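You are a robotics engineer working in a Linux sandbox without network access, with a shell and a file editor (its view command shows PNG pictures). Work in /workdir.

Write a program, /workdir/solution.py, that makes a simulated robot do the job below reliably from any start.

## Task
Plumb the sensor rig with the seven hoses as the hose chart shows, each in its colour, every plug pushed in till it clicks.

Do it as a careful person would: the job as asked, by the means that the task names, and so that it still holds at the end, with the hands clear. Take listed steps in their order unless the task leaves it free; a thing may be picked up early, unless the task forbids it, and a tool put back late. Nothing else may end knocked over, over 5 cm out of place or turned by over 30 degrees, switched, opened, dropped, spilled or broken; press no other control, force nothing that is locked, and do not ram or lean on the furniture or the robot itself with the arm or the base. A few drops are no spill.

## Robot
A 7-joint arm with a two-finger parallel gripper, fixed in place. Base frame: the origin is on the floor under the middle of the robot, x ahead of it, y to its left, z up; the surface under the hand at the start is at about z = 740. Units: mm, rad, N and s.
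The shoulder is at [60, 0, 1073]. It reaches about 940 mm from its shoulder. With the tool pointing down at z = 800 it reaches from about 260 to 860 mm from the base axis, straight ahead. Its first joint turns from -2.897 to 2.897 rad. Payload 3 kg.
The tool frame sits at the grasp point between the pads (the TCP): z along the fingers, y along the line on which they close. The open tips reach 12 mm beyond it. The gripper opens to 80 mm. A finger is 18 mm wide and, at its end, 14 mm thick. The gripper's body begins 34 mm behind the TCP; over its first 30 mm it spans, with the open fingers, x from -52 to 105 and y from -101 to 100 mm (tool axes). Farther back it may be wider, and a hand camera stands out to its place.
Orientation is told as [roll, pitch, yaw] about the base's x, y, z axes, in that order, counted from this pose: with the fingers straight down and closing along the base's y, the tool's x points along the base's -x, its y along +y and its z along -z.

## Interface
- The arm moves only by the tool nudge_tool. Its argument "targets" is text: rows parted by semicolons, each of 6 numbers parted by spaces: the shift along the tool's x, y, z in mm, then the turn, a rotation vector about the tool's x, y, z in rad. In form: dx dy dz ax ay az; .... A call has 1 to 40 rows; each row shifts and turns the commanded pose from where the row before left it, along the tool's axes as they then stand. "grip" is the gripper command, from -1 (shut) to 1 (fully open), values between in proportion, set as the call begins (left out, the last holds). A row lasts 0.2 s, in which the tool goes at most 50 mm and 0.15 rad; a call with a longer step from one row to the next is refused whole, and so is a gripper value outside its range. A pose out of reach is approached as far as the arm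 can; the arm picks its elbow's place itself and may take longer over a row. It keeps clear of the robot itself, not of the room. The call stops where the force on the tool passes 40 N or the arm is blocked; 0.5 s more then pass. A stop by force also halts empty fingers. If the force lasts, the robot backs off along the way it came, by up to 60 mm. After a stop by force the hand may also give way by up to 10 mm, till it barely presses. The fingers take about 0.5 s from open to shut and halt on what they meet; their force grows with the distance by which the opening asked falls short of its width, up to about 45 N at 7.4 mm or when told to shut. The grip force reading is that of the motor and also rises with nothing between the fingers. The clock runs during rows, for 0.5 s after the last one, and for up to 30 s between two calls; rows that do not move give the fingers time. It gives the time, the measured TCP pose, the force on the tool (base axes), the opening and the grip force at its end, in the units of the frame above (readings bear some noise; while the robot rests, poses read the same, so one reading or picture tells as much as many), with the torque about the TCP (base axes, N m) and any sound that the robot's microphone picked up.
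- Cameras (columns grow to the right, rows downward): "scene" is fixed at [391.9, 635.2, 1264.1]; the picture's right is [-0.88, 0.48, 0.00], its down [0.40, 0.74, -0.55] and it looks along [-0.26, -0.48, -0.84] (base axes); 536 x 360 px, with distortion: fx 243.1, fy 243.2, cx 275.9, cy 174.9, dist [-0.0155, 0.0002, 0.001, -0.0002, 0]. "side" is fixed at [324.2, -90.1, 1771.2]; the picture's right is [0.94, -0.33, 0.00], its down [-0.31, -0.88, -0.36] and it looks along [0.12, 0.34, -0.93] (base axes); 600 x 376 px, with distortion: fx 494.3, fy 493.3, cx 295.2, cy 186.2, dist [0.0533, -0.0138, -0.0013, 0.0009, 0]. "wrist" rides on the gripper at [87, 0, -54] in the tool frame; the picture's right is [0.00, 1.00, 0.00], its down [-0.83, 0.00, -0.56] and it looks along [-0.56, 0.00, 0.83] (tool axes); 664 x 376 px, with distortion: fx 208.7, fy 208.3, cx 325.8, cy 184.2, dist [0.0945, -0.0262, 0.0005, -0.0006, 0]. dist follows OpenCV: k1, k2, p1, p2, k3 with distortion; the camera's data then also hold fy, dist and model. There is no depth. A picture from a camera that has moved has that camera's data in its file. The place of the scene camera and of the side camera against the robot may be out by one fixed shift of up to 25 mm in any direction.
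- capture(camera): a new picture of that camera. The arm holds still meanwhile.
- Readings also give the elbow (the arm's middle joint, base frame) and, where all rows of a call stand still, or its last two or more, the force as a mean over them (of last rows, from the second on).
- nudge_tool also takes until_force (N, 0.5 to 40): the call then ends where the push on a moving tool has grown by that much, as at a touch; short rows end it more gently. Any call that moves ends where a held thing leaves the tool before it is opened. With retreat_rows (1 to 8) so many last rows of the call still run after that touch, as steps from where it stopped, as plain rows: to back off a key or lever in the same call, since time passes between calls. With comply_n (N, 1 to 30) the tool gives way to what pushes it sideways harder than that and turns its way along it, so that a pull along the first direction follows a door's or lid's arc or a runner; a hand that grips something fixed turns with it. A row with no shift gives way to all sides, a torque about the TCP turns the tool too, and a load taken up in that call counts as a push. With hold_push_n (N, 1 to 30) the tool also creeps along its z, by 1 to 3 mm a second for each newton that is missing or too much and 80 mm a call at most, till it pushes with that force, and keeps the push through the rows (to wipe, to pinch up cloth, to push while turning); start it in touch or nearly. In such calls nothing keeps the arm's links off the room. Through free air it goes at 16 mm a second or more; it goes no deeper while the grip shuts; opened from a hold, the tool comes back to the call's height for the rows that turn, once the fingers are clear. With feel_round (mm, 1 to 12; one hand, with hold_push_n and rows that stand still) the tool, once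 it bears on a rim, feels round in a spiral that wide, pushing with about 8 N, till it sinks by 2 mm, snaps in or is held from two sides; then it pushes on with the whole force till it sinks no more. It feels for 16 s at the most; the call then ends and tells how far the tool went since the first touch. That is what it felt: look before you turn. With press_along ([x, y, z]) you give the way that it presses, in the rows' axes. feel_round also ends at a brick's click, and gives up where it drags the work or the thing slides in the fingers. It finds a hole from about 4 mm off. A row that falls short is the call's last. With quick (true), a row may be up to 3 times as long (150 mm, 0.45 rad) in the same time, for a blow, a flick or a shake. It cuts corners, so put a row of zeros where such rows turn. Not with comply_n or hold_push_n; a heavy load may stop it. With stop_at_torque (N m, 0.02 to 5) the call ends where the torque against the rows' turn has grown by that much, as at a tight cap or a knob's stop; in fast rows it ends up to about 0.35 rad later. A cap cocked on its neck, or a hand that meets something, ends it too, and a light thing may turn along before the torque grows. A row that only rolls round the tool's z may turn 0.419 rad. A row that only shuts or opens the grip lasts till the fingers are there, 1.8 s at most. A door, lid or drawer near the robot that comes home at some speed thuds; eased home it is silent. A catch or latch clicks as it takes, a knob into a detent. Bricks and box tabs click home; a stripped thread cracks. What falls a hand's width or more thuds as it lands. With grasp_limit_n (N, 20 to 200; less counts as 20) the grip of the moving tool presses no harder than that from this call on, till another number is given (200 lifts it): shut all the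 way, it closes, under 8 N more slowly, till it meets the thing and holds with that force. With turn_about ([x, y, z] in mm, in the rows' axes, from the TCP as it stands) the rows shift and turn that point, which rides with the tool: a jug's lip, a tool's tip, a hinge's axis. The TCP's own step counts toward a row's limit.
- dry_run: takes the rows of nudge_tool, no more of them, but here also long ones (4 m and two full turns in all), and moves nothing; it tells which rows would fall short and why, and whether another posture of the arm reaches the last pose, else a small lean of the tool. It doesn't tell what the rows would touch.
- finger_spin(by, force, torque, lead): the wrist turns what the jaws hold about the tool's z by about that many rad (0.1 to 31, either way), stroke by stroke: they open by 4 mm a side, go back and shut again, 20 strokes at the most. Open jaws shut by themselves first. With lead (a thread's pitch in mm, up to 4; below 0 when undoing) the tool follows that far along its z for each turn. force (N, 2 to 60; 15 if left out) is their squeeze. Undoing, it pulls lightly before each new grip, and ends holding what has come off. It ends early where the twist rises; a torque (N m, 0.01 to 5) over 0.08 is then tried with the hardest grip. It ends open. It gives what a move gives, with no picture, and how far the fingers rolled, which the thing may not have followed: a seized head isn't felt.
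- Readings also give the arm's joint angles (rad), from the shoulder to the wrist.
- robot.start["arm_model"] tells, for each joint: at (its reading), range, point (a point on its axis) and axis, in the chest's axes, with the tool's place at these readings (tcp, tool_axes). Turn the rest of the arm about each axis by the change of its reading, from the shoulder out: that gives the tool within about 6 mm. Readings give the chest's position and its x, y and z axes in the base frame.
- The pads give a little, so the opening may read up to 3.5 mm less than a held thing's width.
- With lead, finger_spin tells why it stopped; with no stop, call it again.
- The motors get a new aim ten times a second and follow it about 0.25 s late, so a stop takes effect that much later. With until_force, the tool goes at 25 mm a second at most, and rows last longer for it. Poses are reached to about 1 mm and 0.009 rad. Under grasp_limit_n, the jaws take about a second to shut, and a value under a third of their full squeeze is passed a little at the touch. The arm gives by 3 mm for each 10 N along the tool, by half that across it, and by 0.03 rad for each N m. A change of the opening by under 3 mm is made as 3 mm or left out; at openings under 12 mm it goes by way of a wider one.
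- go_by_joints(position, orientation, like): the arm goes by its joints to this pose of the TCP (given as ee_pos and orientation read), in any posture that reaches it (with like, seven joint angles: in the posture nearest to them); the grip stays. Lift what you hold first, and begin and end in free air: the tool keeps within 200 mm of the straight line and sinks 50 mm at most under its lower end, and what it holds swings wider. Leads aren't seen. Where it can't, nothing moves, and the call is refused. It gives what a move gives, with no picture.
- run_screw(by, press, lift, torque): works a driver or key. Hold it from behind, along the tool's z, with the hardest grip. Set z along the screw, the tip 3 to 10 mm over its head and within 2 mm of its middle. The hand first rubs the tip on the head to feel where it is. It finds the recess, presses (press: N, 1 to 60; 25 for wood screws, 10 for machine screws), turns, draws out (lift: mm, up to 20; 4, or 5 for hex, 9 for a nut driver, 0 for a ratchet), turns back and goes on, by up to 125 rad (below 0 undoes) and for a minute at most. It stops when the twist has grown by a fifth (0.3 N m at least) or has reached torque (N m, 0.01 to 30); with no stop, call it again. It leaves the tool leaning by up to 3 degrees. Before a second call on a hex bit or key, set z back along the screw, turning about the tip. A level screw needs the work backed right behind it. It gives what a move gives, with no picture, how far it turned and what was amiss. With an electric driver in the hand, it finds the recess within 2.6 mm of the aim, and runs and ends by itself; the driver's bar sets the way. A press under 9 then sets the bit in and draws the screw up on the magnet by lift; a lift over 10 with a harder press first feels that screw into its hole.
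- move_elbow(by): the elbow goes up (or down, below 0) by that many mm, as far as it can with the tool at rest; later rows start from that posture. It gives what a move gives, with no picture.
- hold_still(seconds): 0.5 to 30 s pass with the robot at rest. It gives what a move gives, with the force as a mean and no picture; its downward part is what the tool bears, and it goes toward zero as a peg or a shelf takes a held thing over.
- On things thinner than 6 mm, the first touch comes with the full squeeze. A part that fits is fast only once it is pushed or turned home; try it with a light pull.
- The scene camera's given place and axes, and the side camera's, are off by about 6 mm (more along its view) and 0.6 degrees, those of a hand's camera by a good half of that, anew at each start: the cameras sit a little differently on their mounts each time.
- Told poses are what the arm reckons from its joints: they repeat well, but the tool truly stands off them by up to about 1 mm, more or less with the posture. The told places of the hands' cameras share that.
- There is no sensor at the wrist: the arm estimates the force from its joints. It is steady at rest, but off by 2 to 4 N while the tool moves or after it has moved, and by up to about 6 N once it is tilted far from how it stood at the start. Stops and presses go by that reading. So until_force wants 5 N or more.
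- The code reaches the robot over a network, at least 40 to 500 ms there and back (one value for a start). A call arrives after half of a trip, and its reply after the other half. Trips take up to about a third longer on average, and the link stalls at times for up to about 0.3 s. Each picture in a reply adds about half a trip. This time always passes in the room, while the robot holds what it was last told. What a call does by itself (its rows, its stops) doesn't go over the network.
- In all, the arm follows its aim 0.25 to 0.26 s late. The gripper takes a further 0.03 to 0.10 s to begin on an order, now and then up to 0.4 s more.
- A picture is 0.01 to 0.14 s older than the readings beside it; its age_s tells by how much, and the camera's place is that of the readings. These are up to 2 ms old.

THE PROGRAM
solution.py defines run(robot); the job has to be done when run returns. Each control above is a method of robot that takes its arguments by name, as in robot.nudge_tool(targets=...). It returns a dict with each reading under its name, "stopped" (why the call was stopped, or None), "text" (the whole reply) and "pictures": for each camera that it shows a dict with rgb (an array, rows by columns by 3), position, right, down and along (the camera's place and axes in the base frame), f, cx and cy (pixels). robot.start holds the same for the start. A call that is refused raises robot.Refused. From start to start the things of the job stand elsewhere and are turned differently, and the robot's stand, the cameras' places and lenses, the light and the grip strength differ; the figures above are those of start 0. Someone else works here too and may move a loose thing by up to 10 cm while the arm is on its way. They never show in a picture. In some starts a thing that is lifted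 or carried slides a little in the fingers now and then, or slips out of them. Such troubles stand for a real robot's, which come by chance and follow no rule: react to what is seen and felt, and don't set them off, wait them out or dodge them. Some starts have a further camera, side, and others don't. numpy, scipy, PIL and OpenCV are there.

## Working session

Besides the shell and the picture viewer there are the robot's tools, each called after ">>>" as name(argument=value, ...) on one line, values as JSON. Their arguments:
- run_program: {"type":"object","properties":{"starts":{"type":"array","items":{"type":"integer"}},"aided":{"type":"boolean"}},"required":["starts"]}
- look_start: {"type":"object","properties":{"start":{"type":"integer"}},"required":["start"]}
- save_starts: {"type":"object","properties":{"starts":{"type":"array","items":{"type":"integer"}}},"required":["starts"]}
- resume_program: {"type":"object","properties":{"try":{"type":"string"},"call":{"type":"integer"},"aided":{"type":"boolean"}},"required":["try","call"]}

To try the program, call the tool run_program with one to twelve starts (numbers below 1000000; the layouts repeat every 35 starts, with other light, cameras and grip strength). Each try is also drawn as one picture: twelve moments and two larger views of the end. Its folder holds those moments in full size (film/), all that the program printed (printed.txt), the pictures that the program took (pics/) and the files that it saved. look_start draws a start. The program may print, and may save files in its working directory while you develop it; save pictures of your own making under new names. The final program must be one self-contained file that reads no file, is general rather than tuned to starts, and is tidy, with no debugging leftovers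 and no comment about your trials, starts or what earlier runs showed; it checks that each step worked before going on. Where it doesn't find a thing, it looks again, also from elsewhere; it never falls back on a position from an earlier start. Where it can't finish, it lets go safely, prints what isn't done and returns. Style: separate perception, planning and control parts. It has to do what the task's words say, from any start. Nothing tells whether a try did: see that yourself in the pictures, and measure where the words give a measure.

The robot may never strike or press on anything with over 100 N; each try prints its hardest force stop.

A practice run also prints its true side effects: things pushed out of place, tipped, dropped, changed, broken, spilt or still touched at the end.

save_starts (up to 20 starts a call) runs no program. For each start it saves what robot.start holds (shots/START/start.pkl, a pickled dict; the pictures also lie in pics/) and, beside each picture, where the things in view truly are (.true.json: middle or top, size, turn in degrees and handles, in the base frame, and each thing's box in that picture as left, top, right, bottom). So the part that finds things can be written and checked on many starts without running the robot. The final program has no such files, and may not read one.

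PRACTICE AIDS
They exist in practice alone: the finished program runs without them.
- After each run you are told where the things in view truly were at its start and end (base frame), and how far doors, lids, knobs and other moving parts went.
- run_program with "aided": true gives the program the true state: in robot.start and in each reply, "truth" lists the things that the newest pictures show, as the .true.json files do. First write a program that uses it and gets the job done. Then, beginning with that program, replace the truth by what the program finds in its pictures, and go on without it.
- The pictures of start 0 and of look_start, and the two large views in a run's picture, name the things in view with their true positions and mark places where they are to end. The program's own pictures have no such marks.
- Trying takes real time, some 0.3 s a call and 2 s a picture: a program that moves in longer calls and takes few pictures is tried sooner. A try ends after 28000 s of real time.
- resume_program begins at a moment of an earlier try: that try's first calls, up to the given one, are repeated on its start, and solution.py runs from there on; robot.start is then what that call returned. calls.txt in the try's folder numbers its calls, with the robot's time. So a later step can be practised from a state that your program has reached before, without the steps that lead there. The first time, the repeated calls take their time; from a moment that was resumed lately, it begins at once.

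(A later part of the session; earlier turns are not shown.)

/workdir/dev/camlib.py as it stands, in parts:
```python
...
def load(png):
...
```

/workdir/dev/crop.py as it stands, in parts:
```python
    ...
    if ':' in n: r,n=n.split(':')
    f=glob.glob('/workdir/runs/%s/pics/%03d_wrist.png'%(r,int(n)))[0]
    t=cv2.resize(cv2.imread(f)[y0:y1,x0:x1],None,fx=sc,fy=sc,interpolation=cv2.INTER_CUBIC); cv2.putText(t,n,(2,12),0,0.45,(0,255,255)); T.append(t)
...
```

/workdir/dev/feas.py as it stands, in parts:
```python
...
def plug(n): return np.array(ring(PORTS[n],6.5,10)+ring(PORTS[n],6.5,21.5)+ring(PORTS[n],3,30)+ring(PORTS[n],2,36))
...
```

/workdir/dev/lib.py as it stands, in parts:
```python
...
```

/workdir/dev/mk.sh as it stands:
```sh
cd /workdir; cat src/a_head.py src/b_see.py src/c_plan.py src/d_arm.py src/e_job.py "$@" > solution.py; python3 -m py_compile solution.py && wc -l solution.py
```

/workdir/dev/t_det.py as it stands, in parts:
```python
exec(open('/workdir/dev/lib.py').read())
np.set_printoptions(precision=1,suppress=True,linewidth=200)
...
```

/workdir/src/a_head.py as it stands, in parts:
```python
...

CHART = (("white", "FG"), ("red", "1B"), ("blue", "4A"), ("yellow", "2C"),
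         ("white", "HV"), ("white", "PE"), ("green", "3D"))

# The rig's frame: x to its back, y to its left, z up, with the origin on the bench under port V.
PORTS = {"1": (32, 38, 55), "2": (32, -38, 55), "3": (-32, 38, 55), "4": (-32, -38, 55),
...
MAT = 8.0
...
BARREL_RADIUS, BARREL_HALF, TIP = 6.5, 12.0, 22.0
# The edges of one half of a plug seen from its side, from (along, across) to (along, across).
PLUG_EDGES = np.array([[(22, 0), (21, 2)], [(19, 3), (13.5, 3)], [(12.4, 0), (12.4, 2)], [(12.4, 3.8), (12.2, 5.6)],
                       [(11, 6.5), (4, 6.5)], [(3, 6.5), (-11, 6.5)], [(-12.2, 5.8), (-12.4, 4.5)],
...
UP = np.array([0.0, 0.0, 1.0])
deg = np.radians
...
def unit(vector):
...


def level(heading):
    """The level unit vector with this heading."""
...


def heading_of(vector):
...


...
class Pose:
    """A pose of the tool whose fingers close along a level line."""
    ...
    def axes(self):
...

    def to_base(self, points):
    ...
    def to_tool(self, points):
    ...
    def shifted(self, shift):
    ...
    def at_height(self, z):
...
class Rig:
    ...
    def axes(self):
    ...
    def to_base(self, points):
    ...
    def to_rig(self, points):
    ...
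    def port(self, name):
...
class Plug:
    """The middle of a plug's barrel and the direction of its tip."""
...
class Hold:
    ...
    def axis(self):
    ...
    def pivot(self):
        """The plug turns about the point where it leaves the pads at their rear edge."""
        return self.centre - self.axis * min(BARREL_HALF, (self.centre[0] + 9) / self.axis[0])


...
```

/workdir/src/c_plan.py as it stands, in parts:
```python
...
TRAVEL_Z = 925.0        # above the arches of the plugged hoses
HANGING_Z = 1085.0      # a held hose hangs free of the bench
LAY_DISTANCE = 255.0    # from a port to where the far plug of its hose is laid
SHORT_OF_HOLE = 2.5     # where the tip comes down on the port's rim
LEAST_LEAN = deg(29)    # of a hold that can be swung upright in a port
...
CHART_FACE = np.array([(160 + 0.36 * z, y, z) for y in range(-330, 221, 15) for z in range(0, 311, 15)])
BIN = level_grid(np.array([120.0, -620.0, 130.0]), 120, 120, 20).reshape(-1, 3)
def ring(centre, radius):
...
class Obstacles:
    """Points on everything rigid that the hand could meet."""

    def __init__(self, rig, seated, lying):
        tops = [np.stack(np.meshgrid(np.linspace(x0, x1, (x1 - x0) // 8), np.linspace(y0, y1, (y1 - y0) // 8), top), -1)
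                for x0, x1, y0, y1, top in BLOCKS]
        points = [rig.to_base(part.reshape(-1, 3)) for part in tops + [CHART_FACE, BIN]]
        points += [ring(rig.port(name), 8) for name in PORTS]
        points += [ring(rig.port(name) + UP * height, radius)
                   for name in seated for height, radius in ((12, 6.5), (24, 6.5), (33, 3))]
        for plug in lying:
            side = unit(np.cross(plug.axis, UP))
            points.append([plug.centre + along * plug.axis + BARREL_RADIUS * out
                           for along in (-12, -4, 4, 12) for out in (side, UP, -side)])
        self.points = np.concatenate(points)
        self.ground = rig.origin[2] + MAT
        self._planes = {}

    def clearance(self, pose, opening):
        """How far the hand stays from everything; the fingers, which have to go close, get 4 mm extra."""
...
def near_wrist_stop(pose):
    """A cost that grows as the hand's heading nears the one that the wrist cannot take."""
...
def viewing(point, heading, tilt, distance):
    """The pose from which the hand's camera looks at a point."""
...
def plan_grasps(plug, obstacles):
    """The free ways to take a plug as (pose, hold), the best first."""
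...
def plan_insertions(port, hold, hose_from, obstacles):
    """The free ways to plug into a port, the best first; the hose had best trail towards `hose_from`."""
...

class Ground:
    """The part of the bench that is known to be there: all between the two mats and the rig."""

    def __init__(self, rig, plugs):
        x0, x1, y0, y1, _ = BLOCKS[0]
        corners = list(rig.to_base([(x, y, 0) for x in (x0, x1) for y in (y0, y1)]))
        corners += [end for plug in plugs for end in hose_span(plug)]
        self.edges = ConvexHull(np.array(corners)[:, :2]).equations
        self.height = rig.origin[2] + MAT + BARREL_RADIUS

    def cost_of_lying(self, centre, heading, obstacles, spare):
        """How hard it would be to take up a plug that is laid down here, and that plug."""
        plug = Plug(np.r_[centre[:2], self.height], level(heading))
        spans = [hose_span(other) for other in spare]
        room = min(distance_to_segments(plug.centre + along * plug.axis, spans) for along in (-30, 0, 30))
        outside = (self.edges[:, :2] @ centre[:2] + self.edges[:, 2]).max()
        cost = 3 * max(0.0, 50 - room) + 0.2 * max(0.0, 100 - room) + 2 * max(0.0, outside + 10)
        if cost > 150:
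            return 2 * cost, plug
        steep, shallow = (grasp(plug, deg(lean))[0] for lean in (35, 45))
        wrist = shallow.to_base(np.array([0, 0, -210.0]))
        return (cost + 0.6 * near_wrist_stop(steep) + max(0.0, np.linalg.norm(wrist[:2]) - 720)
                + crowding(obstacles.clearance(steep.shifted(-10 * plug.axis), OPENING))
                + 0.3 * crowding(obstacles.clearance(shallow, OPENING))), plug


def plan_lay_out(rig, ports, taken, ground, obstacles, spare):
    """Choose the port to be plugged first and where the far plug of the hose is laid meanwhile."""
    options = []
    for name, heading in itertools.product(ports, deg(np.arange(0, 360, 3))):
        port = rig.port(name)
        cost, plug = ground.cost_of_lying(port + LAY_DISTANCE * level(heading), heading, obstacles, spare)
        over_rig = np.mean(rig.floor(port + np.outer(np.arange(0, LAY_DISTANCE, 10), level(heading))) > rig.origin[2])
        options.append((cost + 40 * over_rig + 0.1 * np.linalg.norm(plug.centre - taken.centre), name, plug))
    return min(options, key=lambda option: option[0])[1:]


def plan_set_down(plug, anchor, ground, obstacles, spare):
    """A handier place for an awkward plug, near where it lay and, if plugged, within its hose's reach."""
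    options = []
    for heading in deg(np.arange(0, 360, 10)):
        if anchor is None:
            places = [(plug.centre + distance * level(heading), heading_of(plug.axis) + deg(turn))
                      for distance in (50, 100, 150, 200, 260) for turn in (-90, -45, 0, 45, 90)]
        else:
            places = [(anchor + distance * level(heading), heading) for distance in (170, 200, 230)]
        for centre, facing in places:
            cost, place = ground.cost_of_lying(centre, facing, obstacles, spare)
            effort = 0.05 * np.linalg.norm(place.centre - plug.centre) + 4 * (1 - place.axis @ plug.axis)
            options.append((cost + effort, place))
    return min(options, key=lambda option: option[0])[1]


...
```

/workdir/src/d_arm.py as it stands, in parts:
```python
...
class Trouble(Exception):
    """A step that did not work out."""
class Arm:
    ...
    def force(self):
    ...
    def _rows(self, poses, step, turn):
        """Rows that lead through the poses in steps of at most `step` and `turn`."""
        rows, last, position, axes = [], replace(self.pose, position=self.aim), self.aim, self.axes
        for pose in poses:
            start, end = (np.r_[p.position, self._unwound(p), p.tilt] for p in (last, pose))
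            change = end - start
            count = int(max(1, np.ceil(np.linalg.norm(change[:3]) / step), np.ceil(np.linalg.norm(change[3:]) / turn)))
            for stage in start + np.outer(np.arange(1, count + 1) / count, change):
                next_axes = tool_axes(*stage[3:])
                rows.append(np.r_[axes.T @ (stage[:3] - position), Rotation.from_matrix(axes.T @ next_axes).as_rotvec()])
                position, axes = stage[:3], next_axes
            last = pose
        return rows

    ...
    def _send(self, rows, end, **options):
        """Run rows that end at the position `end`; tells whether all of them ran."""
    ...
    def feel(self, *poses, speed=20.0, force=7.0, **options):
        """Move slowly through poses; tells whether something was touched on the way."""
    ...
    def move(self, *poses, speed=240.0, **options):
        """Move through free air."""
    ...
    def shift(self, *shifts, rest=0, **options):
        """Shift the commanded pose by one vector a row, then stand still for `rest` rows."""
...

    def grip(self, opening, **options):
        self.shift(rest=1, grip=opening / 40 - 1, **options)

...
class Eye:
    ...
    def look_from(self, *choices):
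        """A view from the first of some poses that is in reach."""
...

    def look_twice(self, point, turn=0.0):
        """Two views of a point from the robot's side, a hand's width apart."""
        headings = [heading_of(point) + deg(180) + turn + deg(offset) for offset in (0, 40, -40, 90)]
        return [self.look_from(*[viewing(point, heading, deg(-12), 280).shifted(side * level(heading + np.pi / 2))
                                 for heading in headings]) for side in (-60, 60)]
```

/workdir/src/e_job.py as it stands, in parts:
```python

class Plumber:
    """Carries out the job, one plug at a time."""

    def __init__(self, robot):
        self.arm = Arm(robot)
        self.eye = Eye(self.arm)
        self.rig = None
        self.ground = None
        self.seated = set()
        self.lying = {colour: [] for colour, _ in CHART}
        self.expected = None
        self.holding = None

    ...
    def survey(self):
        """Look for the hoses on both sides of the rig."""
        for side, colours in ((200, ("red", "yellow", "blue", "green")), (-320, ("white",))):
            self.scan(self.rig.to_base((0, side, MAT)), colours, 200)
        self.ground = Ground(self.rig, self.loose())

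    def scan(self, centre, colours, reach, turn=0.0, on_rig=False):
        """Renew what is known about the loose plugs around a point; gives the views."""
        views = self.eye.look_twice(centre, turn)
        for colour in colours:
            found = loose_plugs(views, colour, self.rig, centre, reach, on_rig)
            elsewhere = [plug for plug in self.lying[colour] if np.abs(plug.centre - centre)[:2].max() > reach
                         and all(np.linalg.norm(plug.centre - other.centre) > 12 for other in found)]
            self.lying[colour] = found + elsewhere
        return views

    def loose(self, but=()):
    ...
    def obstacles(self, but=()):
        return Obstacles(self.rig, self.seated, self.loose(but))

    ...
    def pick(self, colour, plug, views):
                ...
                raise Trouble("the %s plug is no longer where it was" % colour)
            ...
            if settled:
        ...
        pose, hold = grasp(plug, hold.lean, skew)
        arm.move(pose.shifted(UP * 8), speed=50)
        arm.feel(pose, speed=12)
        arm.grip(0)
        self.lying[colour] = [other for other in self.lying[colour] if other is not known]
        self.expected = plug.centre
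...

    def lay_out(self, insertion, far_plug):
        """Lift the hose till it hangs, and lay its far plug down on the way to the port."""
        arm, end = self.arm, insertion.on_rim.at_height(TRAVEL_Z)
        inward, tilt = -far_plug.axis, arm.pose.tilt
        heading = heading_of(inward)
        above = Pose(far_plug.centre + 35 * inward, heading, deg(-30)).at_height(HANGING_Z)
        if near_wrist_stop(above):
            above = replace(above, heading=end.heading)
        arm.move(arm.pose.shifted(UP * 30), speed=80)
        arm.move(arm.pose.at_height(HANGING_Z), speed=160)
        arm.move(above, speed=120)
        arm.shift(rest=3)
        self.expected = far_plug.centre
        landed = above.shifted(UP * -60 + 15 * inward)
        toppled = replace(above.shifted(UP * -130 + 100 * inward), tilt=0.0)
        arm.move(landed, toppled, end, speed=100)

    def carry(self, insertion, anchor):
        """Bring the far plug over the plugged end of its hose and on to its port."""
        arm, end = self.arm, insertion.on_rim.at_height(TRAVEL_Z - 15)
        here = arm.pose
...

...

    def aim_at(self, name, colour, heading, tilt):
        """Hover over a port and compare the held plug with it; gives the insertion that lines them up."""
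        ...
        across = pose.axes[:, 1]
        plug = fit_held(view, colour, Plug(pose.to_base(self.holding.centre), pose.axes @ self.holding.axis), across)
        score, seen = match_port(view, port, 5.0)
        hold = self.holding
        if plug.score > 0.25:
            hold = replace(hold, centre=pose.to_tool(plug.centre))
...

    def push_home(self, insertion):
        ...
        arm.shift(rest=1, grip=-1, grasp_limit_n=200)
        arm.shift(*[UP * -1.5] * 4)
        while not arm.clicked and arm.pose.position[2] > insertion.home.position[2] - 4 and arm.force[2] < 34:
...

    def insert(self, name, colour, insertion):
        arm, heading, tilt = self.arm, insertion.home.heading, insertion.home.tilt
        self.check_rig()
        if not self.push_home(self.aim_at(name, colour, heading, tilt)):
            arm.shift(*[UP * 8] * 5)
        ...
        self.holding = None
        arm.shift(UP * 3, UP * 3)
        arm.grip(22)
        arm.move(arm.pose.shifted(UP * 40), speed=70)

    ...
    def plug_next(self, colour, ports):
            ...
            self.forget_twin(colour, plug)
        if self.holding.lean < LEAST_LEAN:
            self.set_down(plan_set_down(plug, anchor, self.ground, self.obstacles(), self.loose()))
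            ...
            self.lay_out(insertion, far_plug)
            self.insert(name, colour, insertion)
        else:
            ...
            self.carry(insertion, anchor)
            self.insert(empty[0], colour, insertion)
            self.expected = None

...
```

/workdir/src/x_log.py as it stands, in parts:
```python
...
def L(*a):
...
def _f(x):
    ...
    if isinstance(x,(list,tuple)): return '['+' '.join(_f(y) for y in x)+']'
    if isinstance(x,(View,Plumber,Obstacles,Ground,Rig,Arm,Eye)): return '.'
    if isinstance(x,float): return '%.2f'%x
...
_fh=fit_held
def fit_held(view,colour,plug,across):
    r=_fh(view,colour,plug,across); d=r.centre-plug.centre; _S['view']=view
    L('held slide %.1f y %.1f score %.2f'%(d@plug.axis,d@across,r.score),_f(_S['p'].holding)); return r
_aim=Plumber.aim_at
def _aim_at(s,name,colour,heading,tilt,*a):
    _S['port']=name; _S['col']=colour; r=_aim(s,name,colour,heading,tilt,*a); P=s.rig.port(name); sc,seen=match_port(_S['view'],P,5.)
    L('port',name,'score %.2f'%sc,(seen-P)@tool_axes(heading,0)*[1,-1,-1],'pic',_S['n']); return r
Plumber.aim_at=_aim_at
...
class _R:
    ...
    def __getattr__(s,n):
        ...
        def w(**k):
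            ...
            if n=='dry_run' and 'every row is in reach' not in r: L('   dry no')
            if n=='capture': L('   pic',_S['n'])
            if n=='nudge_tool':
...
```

View /workdir/view/a.png

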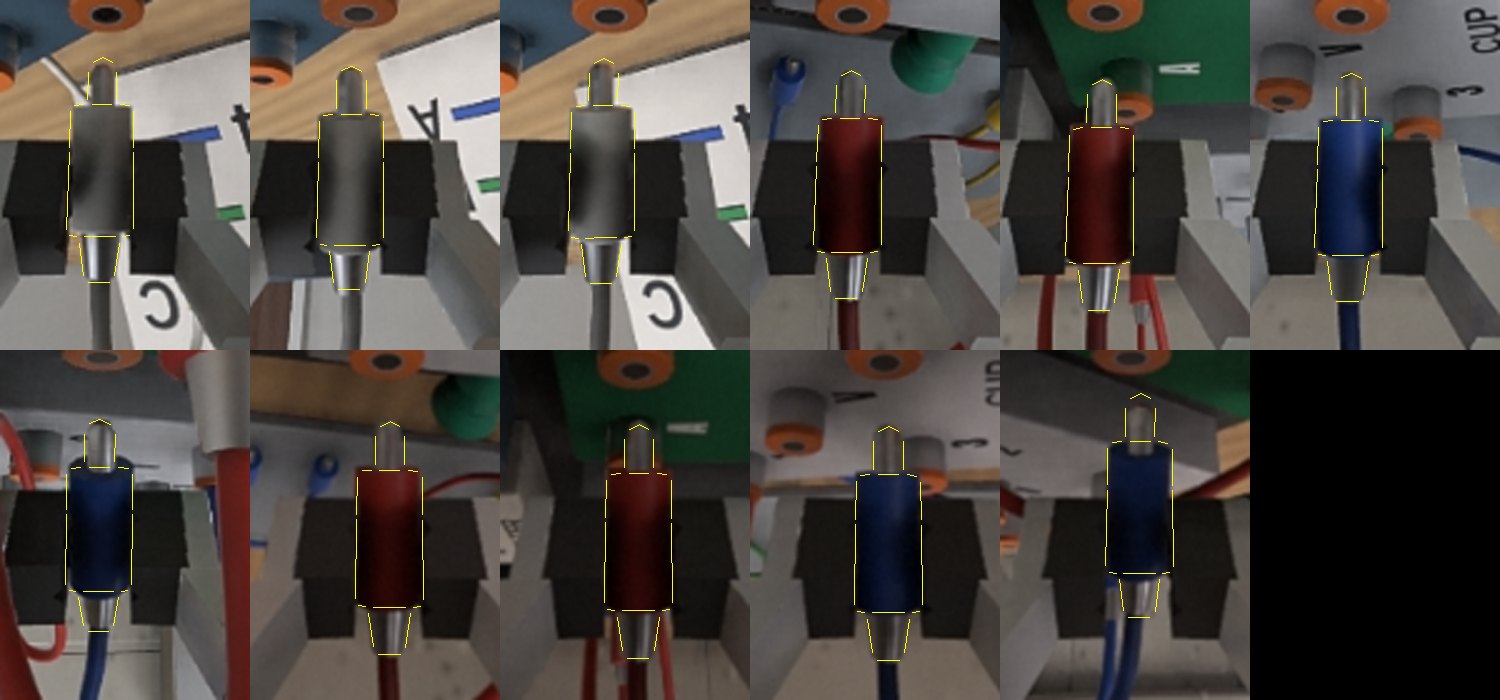

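```bash
cd /workdir && python3 - <<'E'
def sub(f,*pairs):
    s=open(f).read()
    for a,b in zip(pairs[::2],pairs[1::2]):
        assert a in s,(f,a)
        s=s.replace(a,b)
    open(f,'w').write(s)
def cut(f,start,end,new):
    s=open(f).read(); a=s.index(start); b=s.index(end,a) if end else len(s)
    open(f,'w').write(s[:a]+new+s[b:])
open('dev/ed.py','w').write('''def sub(f,*pairs):
    f='/workdir/src/'+f; s=open(f).read()
    for a,b in zip(pairs[::2],pairs[1::2]):
        assert a in s,(f,a)
        s=s.replace(a,b)
    open(f,'w').write(s)
def cut(f,start,end,new):
    f='/workdir/src/'+f; s=open(f).read(); a=s.index(start); b=s.index(end,a) if end else len(s)
    open(f,'w').write(s[:a]+new+s[b:])
''')
sub('src/a_head.py',"[(22, 0), (21, 2)], [(19, 3), (13.5, 3)]","[(21.8, 0), (21, 1.7)], [(19, 2.6), (13.5, 2.6)]","(self.centre[0] + 9)","(self.centre[0] + 8)")
cut('src/a_head.py',"CHART = (","# The rig's frame",'''CHART = (("white", "FG"), ("white", "HV"), ("yellow", "2C"), ("blue", "4A"),
         ("red", "1B"), ("green", "3D"), ("white", "PE"))

''')
sub('src/c_plan.py',"LAY_DISTANCE = 255.0 ","LAY_DISTANCE = 220.0 ",
"def __init__(self, rig, seated, lying):","def __init__(self, rig, seated, lying, mats):",
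"        points = [rig.to_base(part.reshape(-1, 3)) for part in tops + [CHART_FACE, BIN]]",
"""        beside_mats = mats.outside(rig.to_base(CHART_FACE * [0, 1, 0] + CHART_FACE[0] * [1, 0, 0])) > 130
        points = [rig.to_base(part.reshape(-1, 3)) for part in tops + [CHART_FACE[beside_mats], BIN]]""",
"HANGING_Z = 1085.0 ","HANGING_Z = 1080.0 ",
"LAY_DISTANCE =","CROSSING_Z = 1200.0     # it hangs free of the rig and its hoses\nLAY_DISTANCE =")
cut('src/c_plan.py',"class Ground:","    def cost_of_lying",'''class Mats:
    """The parts of the two mats that the hoses took up: flat ground to lay plugs on."""

    def __init__(self, rig, plugs):
        self.height = rig.origin[2] + MAT + BARREL_RADIUS
        self.edges = []
        for on_left in (True, False):
            side = [plug for plug in plugs if (rig.to_rig(plug.centre)[1] > 0) == on_left]
            if side:
                behind = -unit(sum(plug.axis * np.sign(plug.axis @ (rig.origin - plug.centre)) for plug in side))
                corners = np.concatenate([ring(plug.centre + way * behind, 10) for plug in side for way in (0, 140)])
                self.edges.append(ConvexHull(corners[:, :2]).equations)
        if not self.edges:
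            raise Trouble("no hoses were found")

    def outside(self, points):
        """How far points lie off the mats."""
        return np.min([(points[..., :2] @ edges[:, :2].T + edges[:, 2]).max(axis=-1) for edges in self.edges], axis=0)

''')
sub('src/c_plan.py',"for along in (-30, 0, 30))","for along in (-30, 10, 50))",
"        outside = (self.edges[:, :2] @ centre[:2] + self.edges[:, 2]).max()\n","",
"2 * max(0.0, outside + 10)","2 * max(0.0, self.outside(centre) + 15)",
"""        if cost > 150:
            return 2 * cost, plug""","""        if cost > 150:
            return 150 + cost, plug""",
"ground.cost_of","mats.cost_of","taken, ground,","taken, mats,","anchor, ground,","anchor, mats,",
"0.1 * np.linalg.norm(plug.centre - taken.centre)","0.02 * np.linalg.norm(plug.centre - taken.centre)",
"for distance in (170, 200, 230)]","for distance in (180, 200, 220)]")
cut('src/d_arm.py',"    def look_twice",None,'''    def look_over(self, point, offsets, turn=0.0):
        """Views of a point from the robot's side, the hand offset (outward, sideways) for each."""
        outward = heading_of(point)
        return [self.look_from(*[
            viewing(point + (out - back) * level(outward) + side * level(outward + np.pi / 2),
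                    outward + np.pi + turn + deg(twist), deg(-12), 280)
            for twist in (0, 45, -45) for back in (0, 60, 120)]) for out, side in offsets]
''')
sub('src/d_arm.py','''        for pose in poses:
            start, end''','''        for pose in (last, *poses) if abs(axes[2, 1]) > 0.015 else poses:
            start, end''',
'''    def grip(self, opening''','''    def rock(self, turn, point, shift):
        """Turn the hand about a point of the room while shifting it; tells whether nothing stopped it."""
        row = np.r_[self.axes.T @ shift, self.axes.T @ turn] / 3
        return self._send([row] * 3, self.aim + shift + np.cross(turn, self.aim - point),
                          turn_about=self.pose.to_tool(point).tolist())

    def grip(self, opening''')
f='src/e_job.py'
sub(f,"self.ground = None","self.mats = None","self.ground = Ground(","self.mats = Mats(","self.ground","self.mats",
"Obstacles(self.rig, self.seated, self.loose(but))","Obstacles(self.rig, self.seated, self.loose(but), self.mats)",
"self.scan(self.rig.to_base((0, side, MAT)), colours, 200)","self.scan(self.rig.to_base((0, side, MAT)), colours, 230)",
"views = self.eye.look_twice(centre, turn)","views = self.eye.look_over(centre, WIDE_LOOKS if reach > 150 else CLOSE_LOOKS, turn)",
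'''class Plumber:''','''CLOSE_LOOKS = ((-20, -40), (70, 40))
WIDE_LOOKS = ((-70, -40), (40, 50), (150, -40))


class Plumber:''',
'''        arm.move(pose.shifted(UP * 8), speed=50)
        arm.feel(pose, speed=12)
        arm.grip(0)
''','''        arm.move(pose.shifted(UP * 10), speed=50)
        lowest = pose.shifted(UP * (-10 if plug.axis[2] == 0 else -1))
        if arm.feel(lowest, speed=12) and arm.pose.position[2] > pose.position[2] + 3:
            arm.feel(lowest, speed=12)
        arm.shift(UP * 1.0)
        arm.grip(0)
''',
"self.holding.lean < LEAST_LEAN:","self.holding.lean < LEAST_LEAN or plug.axis[2] != 0:",
"fit_held(view, colour, Plug","fit_held(view, Plug","plug.score > 0.25:","plug.score > 0.42:",
"def aim_at(self, name, colour, heading","def aim_at(self, name, heading","self.aim_at(name, colour, heading","self.aim_at(name, heading",
"def insert(self, name, colour, insertion)","def insert(self, name, insertion)","self.insert(name, colour,","self.insert(name,","self.insert(empty[0], colour,","self.insert(empty[0],",
"        arm.shift(UP * 3, UP * 3)\n","        arm.shift(UP * 0.15 * arm.force[2], UP * 0.15 * arm.force[2])\n")
cut(f,"    def lay_out","    def carry",'''    def lay_out(self, insertion, far_plug):
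        """Lift the hose till it hangs, and lay its far plug down on the way to the port."""
        arm, end = self.arm, insertion.on_rim.at_height(TRAVEL_Z - 15)
        inward = -far_plug.axis
        above = Pose(far_plug.centre - 30 * inward, heading_of(inward), deg(-30)).at_height(HANGING_Z)
        if near_wrist_stop(above):
            above = replace(above, heading=end.heading)
        arm.move(arm.pose.shifted(UP * 30), speed=80)
        lifted = arm.pose.at_height(HANGING_Z)
        sides = [self.rig.to_rig(pose.position)[1] for pose in (lifted, above)]
        crossing = [replace(pose, position=self.rig.to_base((-30, side, 0))).at_height(CROSSING_Z)
                    for pose, side in zip((lifted, above), np.clip(sides, -280, 180))]
        arm.move(lifted, *(crossing if sides[0] * sides[1] < 0 else []), above.shifted(UP * 20), speed=170)
        self.expected = far_plug.centre
        landed = above.shifted(UP * -55 + 15 * inward)
        toppled = replace(above.shifted(UP * -125 + 100 * inward), tilt=0.0)
        arm.shift(rest=4)
        arm.move(above, landed, toppled, end, speed=100)

''')
cut(f,"        arm.shift(*[UP * -1.5] * 4)","    def insert",'''        arm.shift(*[UP * -1.5] * 5)
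        tip, leaning = insertion.on_rim.to_base(self.holding.tip), np.zeros(3)
        for turn in range(16):
            if arm.clicked or arm.pose.position[2] < insertion.home.position[2] - 5:
                break
            wanted = deg(min(4.0, 0.7 * turn)) * level(insertion.home.heading + turn * np.pi / 2)
            if not arm.rock(wanted - leaning, tip, UP * -np.clip(0.3 * (23 + 0.6 * turn - arm.force[2]), 0, 3)):
                break
            leaning = wanted
        return arm.clicked

''')
sub('src/x_log.py',"Obstacles,Ground,","Obstacles,Mats,","def fit_held(view,colour,plug,across):\n    r=_fh(view,colour,plug,across)","def fit_held(view,plug,across):\n    r=_fh(view,plug,across)",
"def _aim_at(s,name,colour,heading,tilt,*a):\n    _S['port']=name; _S['col']=colour; r=_aim(s,name,colour,heading,tilt,*a)","def _aim_at(s,name,heading,tilt,*a):\n    _S['port']=name; _S['col']=''; r=_aim(s,name,heading,tilt,*a)",
"if n=='capture': L('   pic',_S['n'])","if n=='capture': _S['k']=_S.get('k',0)+1; L('   pic',_S['k'])","'pic',_S['n'])","'pic',_S['k'])")
E
sed -i "s|f=glob.glob('/workdir/runs/%s/pics/%03d_wrist.png'%(r,int(n)))\[0\]|f=sorted(glob.glob('/workdir/runs/%s/pics/*_wrist.png'%r))[int(n)]|" dev/crop.py
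cat > /tmp/t3.py <<'E'
exec(open('/workdir/dev/lib.py').read())
W=pickle.load(open('dev/worlds.pkl','rb'))
for s in (12,22,26):
    r,ly=W[s]; rig=Rig(*r); ly={c:[Plug(*p) for p in v] for c,v in ly.items()}
    for v in ly.values():
        for p in v: p.axis=unit(p.axis*[1,1,0]); p.centre[2]=rig.origin[2]+14.5
    G=Mats(rig,sum(ly.values(),[])); seated=set(); print(s)
    for c,ports in CHART:
        t=time.process_time(); p=min(ly[c],key=lambda p:np.linalg.norm(p.centre[:2])); O=Obstacles(rig,seated,[q for q in sum(ly.values(),[]) if q is not p],G); gr=plan_grasps(p,O)
        ly[c]=[q for q in ly[c] if np.linalg.norm(q.centre-p.centre)>45]; sp=sum(ly.values(),[]); O=Obstacles(rig,seated,sp,G)
        n,far=plan_lay_out(rig,ports,p,G,O,sp); cost=G.cost_of_lying(far.centre,heading_of(far.axis),O,sp)[0]
        I=plan_insertions(rig.port(n),gr[0][1],far.centre,O)[0]; c1=O.clearance(I.home,22.); seated.add(n); m=ports.replace(n,''); O=Obstacles(rig,seated,sp,G)
        J=plan_insertions(rig.port(m),gr[0][1],rig.port(n),O)[0]; seated.add(m)
        hd=lambda h:round(np.degrees(h-rig.yaw)%360)
        print('  ',c,rig.to_rig(p.centre)[:2],round(np.degrees(gr[0][1].lean)),n,'far',rig.to_rig(far.centre)[:2],hd(heading_of(far.axis)),'%.0f'%cost,'ins',hd(I.home.heading),round(np.degrees(I.home.tilt)),'%.0f'%c1,m,hd(J.home.heading),round(np.degrees(J.home.tilt)),'%.0f'%O.clearance(J.home,22.),'%.1fs'%(time.process_time()-t))
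E
python3 /tmp/t3.py; sh dev/mk.sh src/x_log.py
```

```text
12
   white [-110.  -291.3] 45 G far [ -74.4 -259.7] 214 137 ins 130 20 13 F 130 20 13 1.3s
   white [ -18.5 -294.2] 45 H far [ -80.7 -298.1] 211 18 ins 60 10 14 V 120 20 13 1.1s
   yellow [-80.  191.6] 45 C far [ -71.4 -335.4] 259 0 ins 100 20 13 2 60 20 10 1.1s
   blue [ 62.9 171.5] 45 A far [ -67.9 -317.3] 244 0 ins 80 20 12 4 130 20 13 1.1s
   red [ -8.6 181.4] 45 1 far [-18.1 252.2] 103 0 ins 270 20 12 B 270 20 9 1.1s
   green [134.7 161.6] 45 3 far [  9.4 254.1] 79 0 ins 270 20 12 D 270 20 13 1.1s
   white [  71.7 -297.1] 45 P far [  3.8 240. ] 118 0 ins 300 15 9 E 230 20 12 1.1s
22
   white [-194.7 -262.1] 45 G far [  56.4 -350.2] 257 215 ins 129 20 13 F 129 20 13 1.1s
   white [-108.8 -289.6] 45 H far [ -85.6 -289.4] 209 87 ins 129 20 12 V 119 20 13 1.2s
   yellow [-40.8 262.6] 45 C far [-189.4 -270.9] 224 0 ins 49 20 12 2 59 20 10 1.2s
   blue [ 88.3 197.2] 45 A far [ -96.4 -300.7] 236 7 ins 79 20 12 4 129 20 13 1.1s
   red [ 23.8 229.9] 45 1 far [ 26.  257.9] 92 0 ins 269 20 12 B 269 20 10 1.1s
   green [152.8 164.4] 45 3 far [ 19.2 252. ] 77 0 ins 269 20 12 D 269 20 13 1.4s
   white [ -22.4 -317.4] 45 P far [ 12.7 244.5] 116 0 ins 299 20 8 E 229 20 12 1.3s
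26
   white [-134.1 -257.4] 45 G far [  77.4 -354.1] 262 156 ins 131 20 13 F 131 20 13 1.0s
   white [ -84.1 -272. ] 45 H far [ -86.5 -288. ] 208 7 ins 131 20 12 V 121 20 13 1.0s
   yellow [-65.2 248.2] 45 C far [-136.3 -311.9] 241 0 ins 51 20 12 2 61 20 9 1.0s
   blue [ 70.3 197. ] 45 A far [ -97.8 -299.8] 235 3 ins 71 20 9 4 131 20 13 1.1s
   red [  2.5 222.6] 45 1 far [ -6.6 254.6] 100 0 ins 271 20 12 B 261 20 13 1.1s
   green [138.  171.4] 45 3 far [ -1.8 255.9] 82 0 ins 261 20 9 D 271 20 13 1.3s
   white [   2.9 -297.9] 45 P far [  3.9 240.1] 118 0 ins 301 20 7 E 231 20 12 1.1s
1218 solution.py
```

```bash
cd /workdir; wc -l src/*.py; cat src/a_head.py src/c_plan.py
```

```text
  180 src/a_head.py
  341 src/b_see.py
  194 src/c_plan.py
  137 src/d_arm.py
  287 src/e_job.py
   29 src/x_collect.py
   79 src/x_log.py
 1247 total
"""Plumb the sensor rig with the seven hoses of the hose chart.

A lying plug is taken by its barrel with the hand leaning back over the hose. At its port the
slanted tip is slid over the rim until it drops into the hole; the hand goes on, which swings the
plug upright between the pads, and then pushes it home. The far end of the hose is laid out on a
free spot beside the rig, from where it is plugged in the same way.

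Units are mm, rad and N, in the robot's base frame unless a name says otherwise.
"""
import itertools
from dataclasses import dataclass, replace

import cv2
import numpy as np
from scipy.optimize import least_squares, minimize
from scipy.spatial import ConvexHull
from scipy.spatial.transform import Rotation

# ======================================================================================
# The job and the shapes of its parts
# ======================================================================================

CHART = (("white", "FG"), ("white", "HV"), ("yellow", "2C"), ("blue", "4A"),
         ("red", "1B"), ("green", "3D"), ("white", "PE"))

# The rig's frame: x to its back, y to its left, z up, with the origin on the bench under port V.
PORTS = {"1": (32, 38, 55), "2": (32, -38, 55), "3": (-32, 38, 55), "4": (-32, -38, 55),
         "V": (0, 0, 55), "A": (28, -119.3, 45), "B": (28, -175.4, 45),
         "C": (-30, -119.3, 45), "D": (-30, -175.4, 45), "P": (107.6, 46, 69),
         "E": (107.6, -26, 59), "F": (107.6, -74, 59), "G": (107.6, -136.2, 59),
         "H": (107.6, -184.3, 59)}
# Boxes of the rig as x from, x to, y from, y to, top.
BLOCKS = ((-81, 140, -217, 106, 12), (-65, 54, -62, 62, 40), (-65, 51, -200, -94, 30),
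          (70, 127, -205, -115, 44), (70, 127, -93, -7, 44), (69, 128, 16, 92, 54),
          (-21, 5, 62, 106, 41))
BENCH_Z = 740.0
MAT = 8.0

# A plug is measured from the middle of its coloured barrel.
BARREL_RADIUS, BARREL_HALF, TIP = 6.5, 12.0, 22.0
# The edges of one half of a plug seen from its side, from (along, across) to (along, across).
PLUG_EDGES = np.array([[(21.8, 0), (21, 1.7)], [(19, 2.6), (13.5, 2.6)], [(12.4, 0), (12.4, 2)], [(12.4, 3.8), (12.2, 5.6)],
                       [(11, 6.5), (4, 6.5)], [(3, 6.5), (-11, 6.5)], [(-12.2, 5.8), (-12.4, 4.5)],
                       [(-12.4, 3), (-12.4, 0)], [(-13.5, 3.9), (-19, 3)], [(-20.2, 2), (-20.2, 0)]])

UP = np.array([0.0, 0.0, 1.0])
deg = np.radians


# ======================================================================================
# Geometry
# ======================================================================================

def unit(vector):
    return np.asarray(vector, float) / np.linalg.norm(vector)


def level(heading):
    """The level unit vector with this heading."""
    return np.array([np.cos(heading), np.sin(heading), 0.0])


def heading_of(vector):
    return np.arctan2(vector[1], vector[0])


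def wrap(angle):
    return (angle + np.pi) % (2 * np.pi) - np.pi


def tool_axes(heading, tilt):
    """The tool's axes with the camera's side towards `heading` and lowered by `tilt`."""
    ahead = level(heading)
    x = ahead * np.cos(tilt) - UP * np.sin(tilt)
    z = -UP * np.cos(tilt) - ahead * np.sin(tilt)
    return np.column_stack([x, np.cross(z, x), z])


@dataclass
class Pose:
    """A pose of the tool whose fingers close along a level line."""
    position: np.ndarray
    heading: float
    tilt: float

    @property
    def axes(self):
        return tool_axes(self.heading, self.tilt)

    def to_base(self, points):
        return points @ self.axes.T + self.position

    def to_tool(self, points):
        return (points - self.position) @ self.axes

    def shifted(self, shift):
        return replace(self, position=self.position + shift)

    def at_height(self, z):
        return self.shifted(UP * (z - self.position[2]))

    @staticmethod
    def placing(point_in_tool, point, heading, tilt):
        """The pose that brings a point of the tool to a point of the room."""
        return Pose(point - tool_axes(heading, tilt) @ point_in_tool, heading, tilt)


@dataclass
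class Rig:
    origin: np.ndarray
    yaw: float

    @property
    def axes(self):
        return Rotation.from_euler("z", self.yaw).as_matrix()

    def to_base(self, points):
        return np.asarray(points, float) @ self.axes.T + self.origin

    def to_rig(self, points):
        return (np.asarray(points, float) - self.origin) @ self.axes

    def port(self, name):
        return self.to_base(PORTS[name])

    def floor(self, points):
        """The height of the bench or of the rig's blocks under points."""
        x, y, _ = np.moveaxis(self.to_rig(points), -1, 0)
        tops = [top * ((x > x0) & (x < x1) & (y > y0) & (y < y1)) for x0, x1, y0, y1, top in BLOCKS]
        return self.origin[2] + np.max(tops, axis=0)


@dataclass
class Plug:
    """The middle of a plug's barrel and the direction of its tip."""
    centre: np.ndarray
    axis: np.ndarray
    score: float = 0.0


@dataclass
class Hold:
    """How a plug sits in the hand: the middle of its barrel in the tool's frame, and the angle
    by which the hand leans back over the hose from standing square on the plug."""
    centre: np.ndarray
    lean: float

    @property
    def axis(self):
        return np.array([np.cos(self.lean), 0.0, np.sin(self.lean)])

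    @property
    def tip(self):
        return self.centre + TIP * self.axis

    @property
    def pivot(self):
        """The plug turns about the point where it leaves the pads at their rear edge."""
        return self.centre - self.axis * min(BARREL_HALF, (self.centre[0] + 8) / self.axis[0])


def prism(profile, y_from, y_to):
    return np.array([(x, y, z) for x, z in profile for y in (y_from, y_to)], float)


def finger_corners(opening):
    """Corner points of the two fingers in the tool's frame."""
    half = opening / 2
    finger = np.vstack([prism([(-9, 12), (9, 12)], half, half + 14), prism([(-11, -34), (11, -34)], half, half + 36)])
    return [finger, finger * [1, -1, 1]]


HAND = (prism([(21, -34), (-21, -34), (32, -95), (-32, -95), (32, -126), (-32, -126)], -102, 102),
        prism([(-52, -45), (-20, -45), (-52, -95), (-20, -95)], -23, 23),
        prism([(97, -47), (77, -61), (90, -80), (110, -66)], -22, 22),
        prism([(90, -63), (93, -72), (28, -92), (30, -101)], -10, 10),
        np.array([55 * level(angle) + [0, 0, z] for angle in deg(np.arange(0, 360, 45)) for z in (-126, -320)]))
PALM_EDGE = np.array([(x, y, z) for x, z in ((22, -33), (22, -45), (-21, -33)) for y in range(-100, 101, 10)], float)
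CAMERA, CAMERA_LOOKS = np.array([87.0, 0.0, -54.0]), np.array([-0.56, 0.0, 0.83])



# ======================================================================================
# Planning
# ======================================================================================

OPENING = 27.0          # wide enough for a barrel, narrow enough to pass beside the next one
TRAVEL_Z = 925.0        # above the arches of the plugged hoses
HANGING_Z = 1080.0      # a held hose hangs free of the bench
CROSSING_Z = 1200.0     # it hangs free of the rig and its hoses
LAY_DISTANCE = 220.0    # from a port to where the far plug of its hose is laid
SHORT_OF_HOLE = 2.5     # where the tip comes down on the port's rim
LEAST_LEAN = deg(29)    # of a hold that can be swung upright in a port

# What stands around the rig, in its frame: the chart that leans behind it and a bin on its right.
CHART_FACE = np.array([(160 + 0.36 * z, y, z) for y in range(-330, 221, 15) for z in range(0, 311, 15)])
BIN = level_grid(np.array([120.0, -620.0, 130.0]), 120, 120, 20).reshape(-1, 3)


def ring(centre, radius):
    return np.array([centre + radius * level(angle) for angle in deg(np.arange(0, 360, 45))])


def distance_to_segments(point, segments):
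    """The level distance from a point to the nearest of some segments."""
    distances = [np.inf]
    for start, end in segments:
        way, offset = (end - start)[:2], (point - start)[:2]
        distances.append(np.linalg.norm(offset - way * np.clip(offset @ way / (way @ way), 0, 1)))
    return min(distances)


def hose_span(plug):
    """The stretch that a plug and its half of a folded hose take up on a mat."""
    return plug.centre + TIP * plug.axis, plug.centre - 160 * plug.axis


class Obstacles:
    """Points on everything rigid that the hand could meet."""

    def __init__(self, rig, seated, lying, mats):
        tops = [np.stack(np.meshgrid(np.linspace(x0, x1, (x1 - x0) // 8), np.linspace(y0, y1, (y1 - y0) // 8), top), -1)
                for x0, x1, y0, y1, top in BLOCKS]
        beside_mats = mats.outside(rig.to_base(CHART_FACE * [0, 1, 0] + CHART_FACE[0] * [1, 0, 0])) > 130
        points = [rig.to_base(part.reshape(-1, 3)) for part in tops + [CHART_FACE[beside_mats], BIN]]
        points += [ring(rig.port(name), 8) for name in PORTS]
        points += [ring(rig.port(name) + UP * height, radius)
                   for name in seated for height, radius in ((12, 6.5), (24, 6.5), (33, 3))]
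        for plug in lying:
            side = unit(np.cross(plug.axis, UP))
            points.append([plug.centre + along * plug.axis + BARREL_RADIUS * out
                           for along in (-12, -4, 4, 12) for out in (side, UP, -side)])
        self.points = np.concatenate(points)
        self.ground = rig.origin[2] + MAT
        self._planes = {}

    def clearance(self, pose, opening):
        """How far the hand stays from everything; the fingers, which have to go close, get 4 mm extra."""
        if opening not in self._planes:
            self._planes[opening] = [np.unique(ConvexHull(part).equations.round(6), axis=0)
                                     for part in finger_corners(opening) + list(HAND)]
        near = pose.to_tool(self.points[np.linalg.norm(self.points - pose.position, axis=1) < 340])
        gaps = [(near @ planes[:, :3].T + planes[:, 3]).max(axis=1).min(initial=99) for planes in self._planes[opening]]
        above_ground = pose.to_base(np.concatenate(HAND))[:, 2].min() - self.ground + MAT
        return min(gaps[0] + 4, gaps[1] + 4, above_ground, *gaps[2:])


def crowding(clearance):
    return 3 * max(0.0, 9 - clearance)


def near_wrist_stop(pose):
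    """A cost that grows as the hand's heading nears the one that the wrist cannot take."""
    return max(0.0, 35 - abs(np.degrees(wrap(pose.heading - heading_of(pose.position) - deg(45)))))


def viewing(point, heading, tilt, distance):
    """The pose from which the hand's camera looks at a point."""
    return Pose.placing(CAMERA + CAMERA_LOOKS * distance, point, heading, tilt)


def grasp(plug, lean, skew=0.0):
    """The pose that takes a lying plug, the fingertips just clear of the ground, and the hold it gives."""
    axis, down = np.array([np.cos(lean), 0, np.sin(lean)]), np.array([-np.sin(lean), 0, np.cos(lean)])
    depth = 12 * np.cos(lean) + 9 * abs(np.sin(lean)) - BARREL_RADIUS + 1
    hold = Hold(5 * max(0.0, lean / deg(45)) * axis + depth * down, lean)
    return Pose.placing(hold.centre, plug.centre, heading_of(plug.axis) + skew, -lean - np.arcsin(plug.axis[2])), hold


def plan_grasps(plug, obstacles):
    """The free ways to take a plug as (pose, hold), the best first."""
    options = []
    for lean, skew in itertools.product((45, 40, 35, 30, 15, 0, -15), (0, 10, -10, 20, -20)):
        pose, hold = grasp(plug, deg(lean), deg(skew))
        clearance = obstacles.clearance(pose, OPENING)
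        if clearance > 1 and abs(pose.tilt) < deg(55):
            cost = 45 - lean + 100 * (hold.lean < LEAST_LEAN) + 0.9 * abs(skew) + crowding(clearance + 4)
            options.append((cost, pose, hold))
    return [option[1:] for option in sorted(options, key=lambda option: option[0])]


@dataclass
class Insertion:
    """The poses with the slanted tip on the port's rim and with the plug upright and home."""
    on_rim: Pose
    home: Pose

    @staticmethod
    def into(port, hold, heading, tilt):
        pivot_height = BARREL_HALF + np.linalg.norm(hold.pivot - hold.centre)
        return Insertion(Pose.placing(hold.tip, port - SHORT_OF_HOLE * level(heading), heading, tilt),
                         Pose.placing(hold.pivot, port + UP * pivot_height, heading, tilt))


def plan_insertions(port, hold, hose_from, obstacles):
    """The free ways to plug into a port, the best first; the hose had best trail towards `hose_from`."""
    options = []
    for heading, slant in itertools.product(deg(np.arange(0, 360, 10)), (20, 25, 30, 35, 40)):
        tilt = np.pi / 2 - hold.lean - deg(slant)
        insertion = Insertion.into(port, hold, heading, tilt)
        clearance = min(obstacles.clearance(insertion.on_rim, 12.0), obstacles.clearance(insertion.home, 22.0))
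        if clearance > 1:
            off_line = abs(np.degrees(wrap(heading - heading_of(port - hose_from))))
            cost = 0.2 * off_line + 1.2 * abs(slant - 25) + crowding(clearance) + near_wrist_stop(insertion.home)
            options.append((cost, insertion))
    return [option[1] for option in sorted(options, key=lambda option: option[0])]


class Mats:
    """The parts of the two mats that the hoses took up: flat ground to lay plugs on."""

    def __init__(self, rig, plugs):
        self.height = rig.origin[2] + MAT + BARREL_RADIUS
        self.edges = []
        for on_left in (True, False):
            side = [plug for plug in plugs if (rig.to_rig(plug.centre)[1] > 0) == on_left]
            if side:
                behind = -unit(sum(plug.axis * np.sign(plug.axis @ (rig.origin - plug.centre)) for plug in side))
                corners = np.concatenate([ring(plug.centre + way * behind, 10) for plug in side for way in (0, 140)])
                self.edges.append(ConvexHull(corners[:, :2]).equations)
        if not self.edges:
            raise Trouble("no hoses were found")

    def outside(self, points):
        """How far points lie off the mats."""
        return np.min([(points[..., :2] @ edges[:, :2].T + edges[:, 2]).max(axis=-1) for edges in self.edges], axis=0)

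    def cost_of_lying(self, centre, heading, obstacles, spare):
        """How hard it would be to take up a plug that is laid down here, and that plug."""
        plug = Plug(np.r_[centre[:2], self.height], level(heading))
        spans = [hose_span(other) for other in spare]
        room = min(distance_to_segments(plug.centre + along * plug.axis, spans) for along in (-30, 10, 50))
        cost = 3 * max(0.0, 50 - room) + 0.2 * max(0.0, 100 - room) + 2 * max(0.0, self.outside(centre) + 15)
        if cost > 150:
            return 150 + cost, plug
        steep, shallow = (grasp(plug, deg(lean))[0] for lean in (35, 45))
        wrist = shallow.to_base(np.array([0, 0, -210.0]))
        return (cost + 0.6 * near_wrist_stop(steep) + max(0.0, np.linalg.norm(wrist[:2]) - 720)
                + crowding(obstacles.clearance(steep.shifted(-10 * plug.axis), OPENING))
                + 0.3 * crowding(obstacles.clearance(shallow, OPENING))), plug


def plan_lay_out(rig, ports, taken, mats, obstacles, spare):
    """Choose the port to be plugged first and where the far plug of the hose is laid meanwhile."""
    options = []
    for name, heading in itertools.product(ports, deg(np.arange(0, 360, 3))):
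        port = rig.port(name)
        cost, plug = mats.cost_of_lying(port + LAY_DISTANCE * level(heading), heading, obstacles, spare)
        over_rig = np.mean(rig.floor(port + np.outer(np.arange(0, LAY_DISTANCE, 10), level(heading))) > rig.origin[2])
        options.append((cost + 40 * over_rig + 0.02 * np.linalg.norm(plug.centre - taken.centre), name, plug))
    return min(options, key=lambda option: option[0])[1:]


def plan_set_down(plug, anchor, mats, obstacles, spare):
    """A handier place for an awkward plug, near where it lay and, if plugged, within its hose's reach."""
    options = []
    for heading in deg(np.arange(0, 360, 10)):
        if anchor is None:
            places = [(plug.centre + distance * level(heading), heading_of(plug.axis) + deg(turn))
                      for distance in (50, 100, 150, 200, 260) for turn in (-90, -45, 0, 45, 90)]
        else:
            places = [(anchor + distance * level(heading), heading) for distance in (180, 200, 220)]
        for centre, facing in places:
            cost, place = mats.cost_of_lying(centre, facing, obstacles, spare)
            effort = 0.05 * np.linalg.norm(place.centre - plug.centre) + 4 * (1 - place.axis @ plug.axis)
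            options.append((cost + effort, place))
    return min(options, key=lambda option: option[0])[1]


def has_twin(plug, plugs, rig):
    """Whether a plug still lies as supplied: beside the other end of its hose, facing the rig."""
    return plug.axis @ unit(rig.origin - plug.centre) > 0.3 and any(
        other is not plug and other.axis @ plug.axis > 0.85 and np.linalg.norm(other.centre - plug.centre) < 60
        for other in plugs)
```

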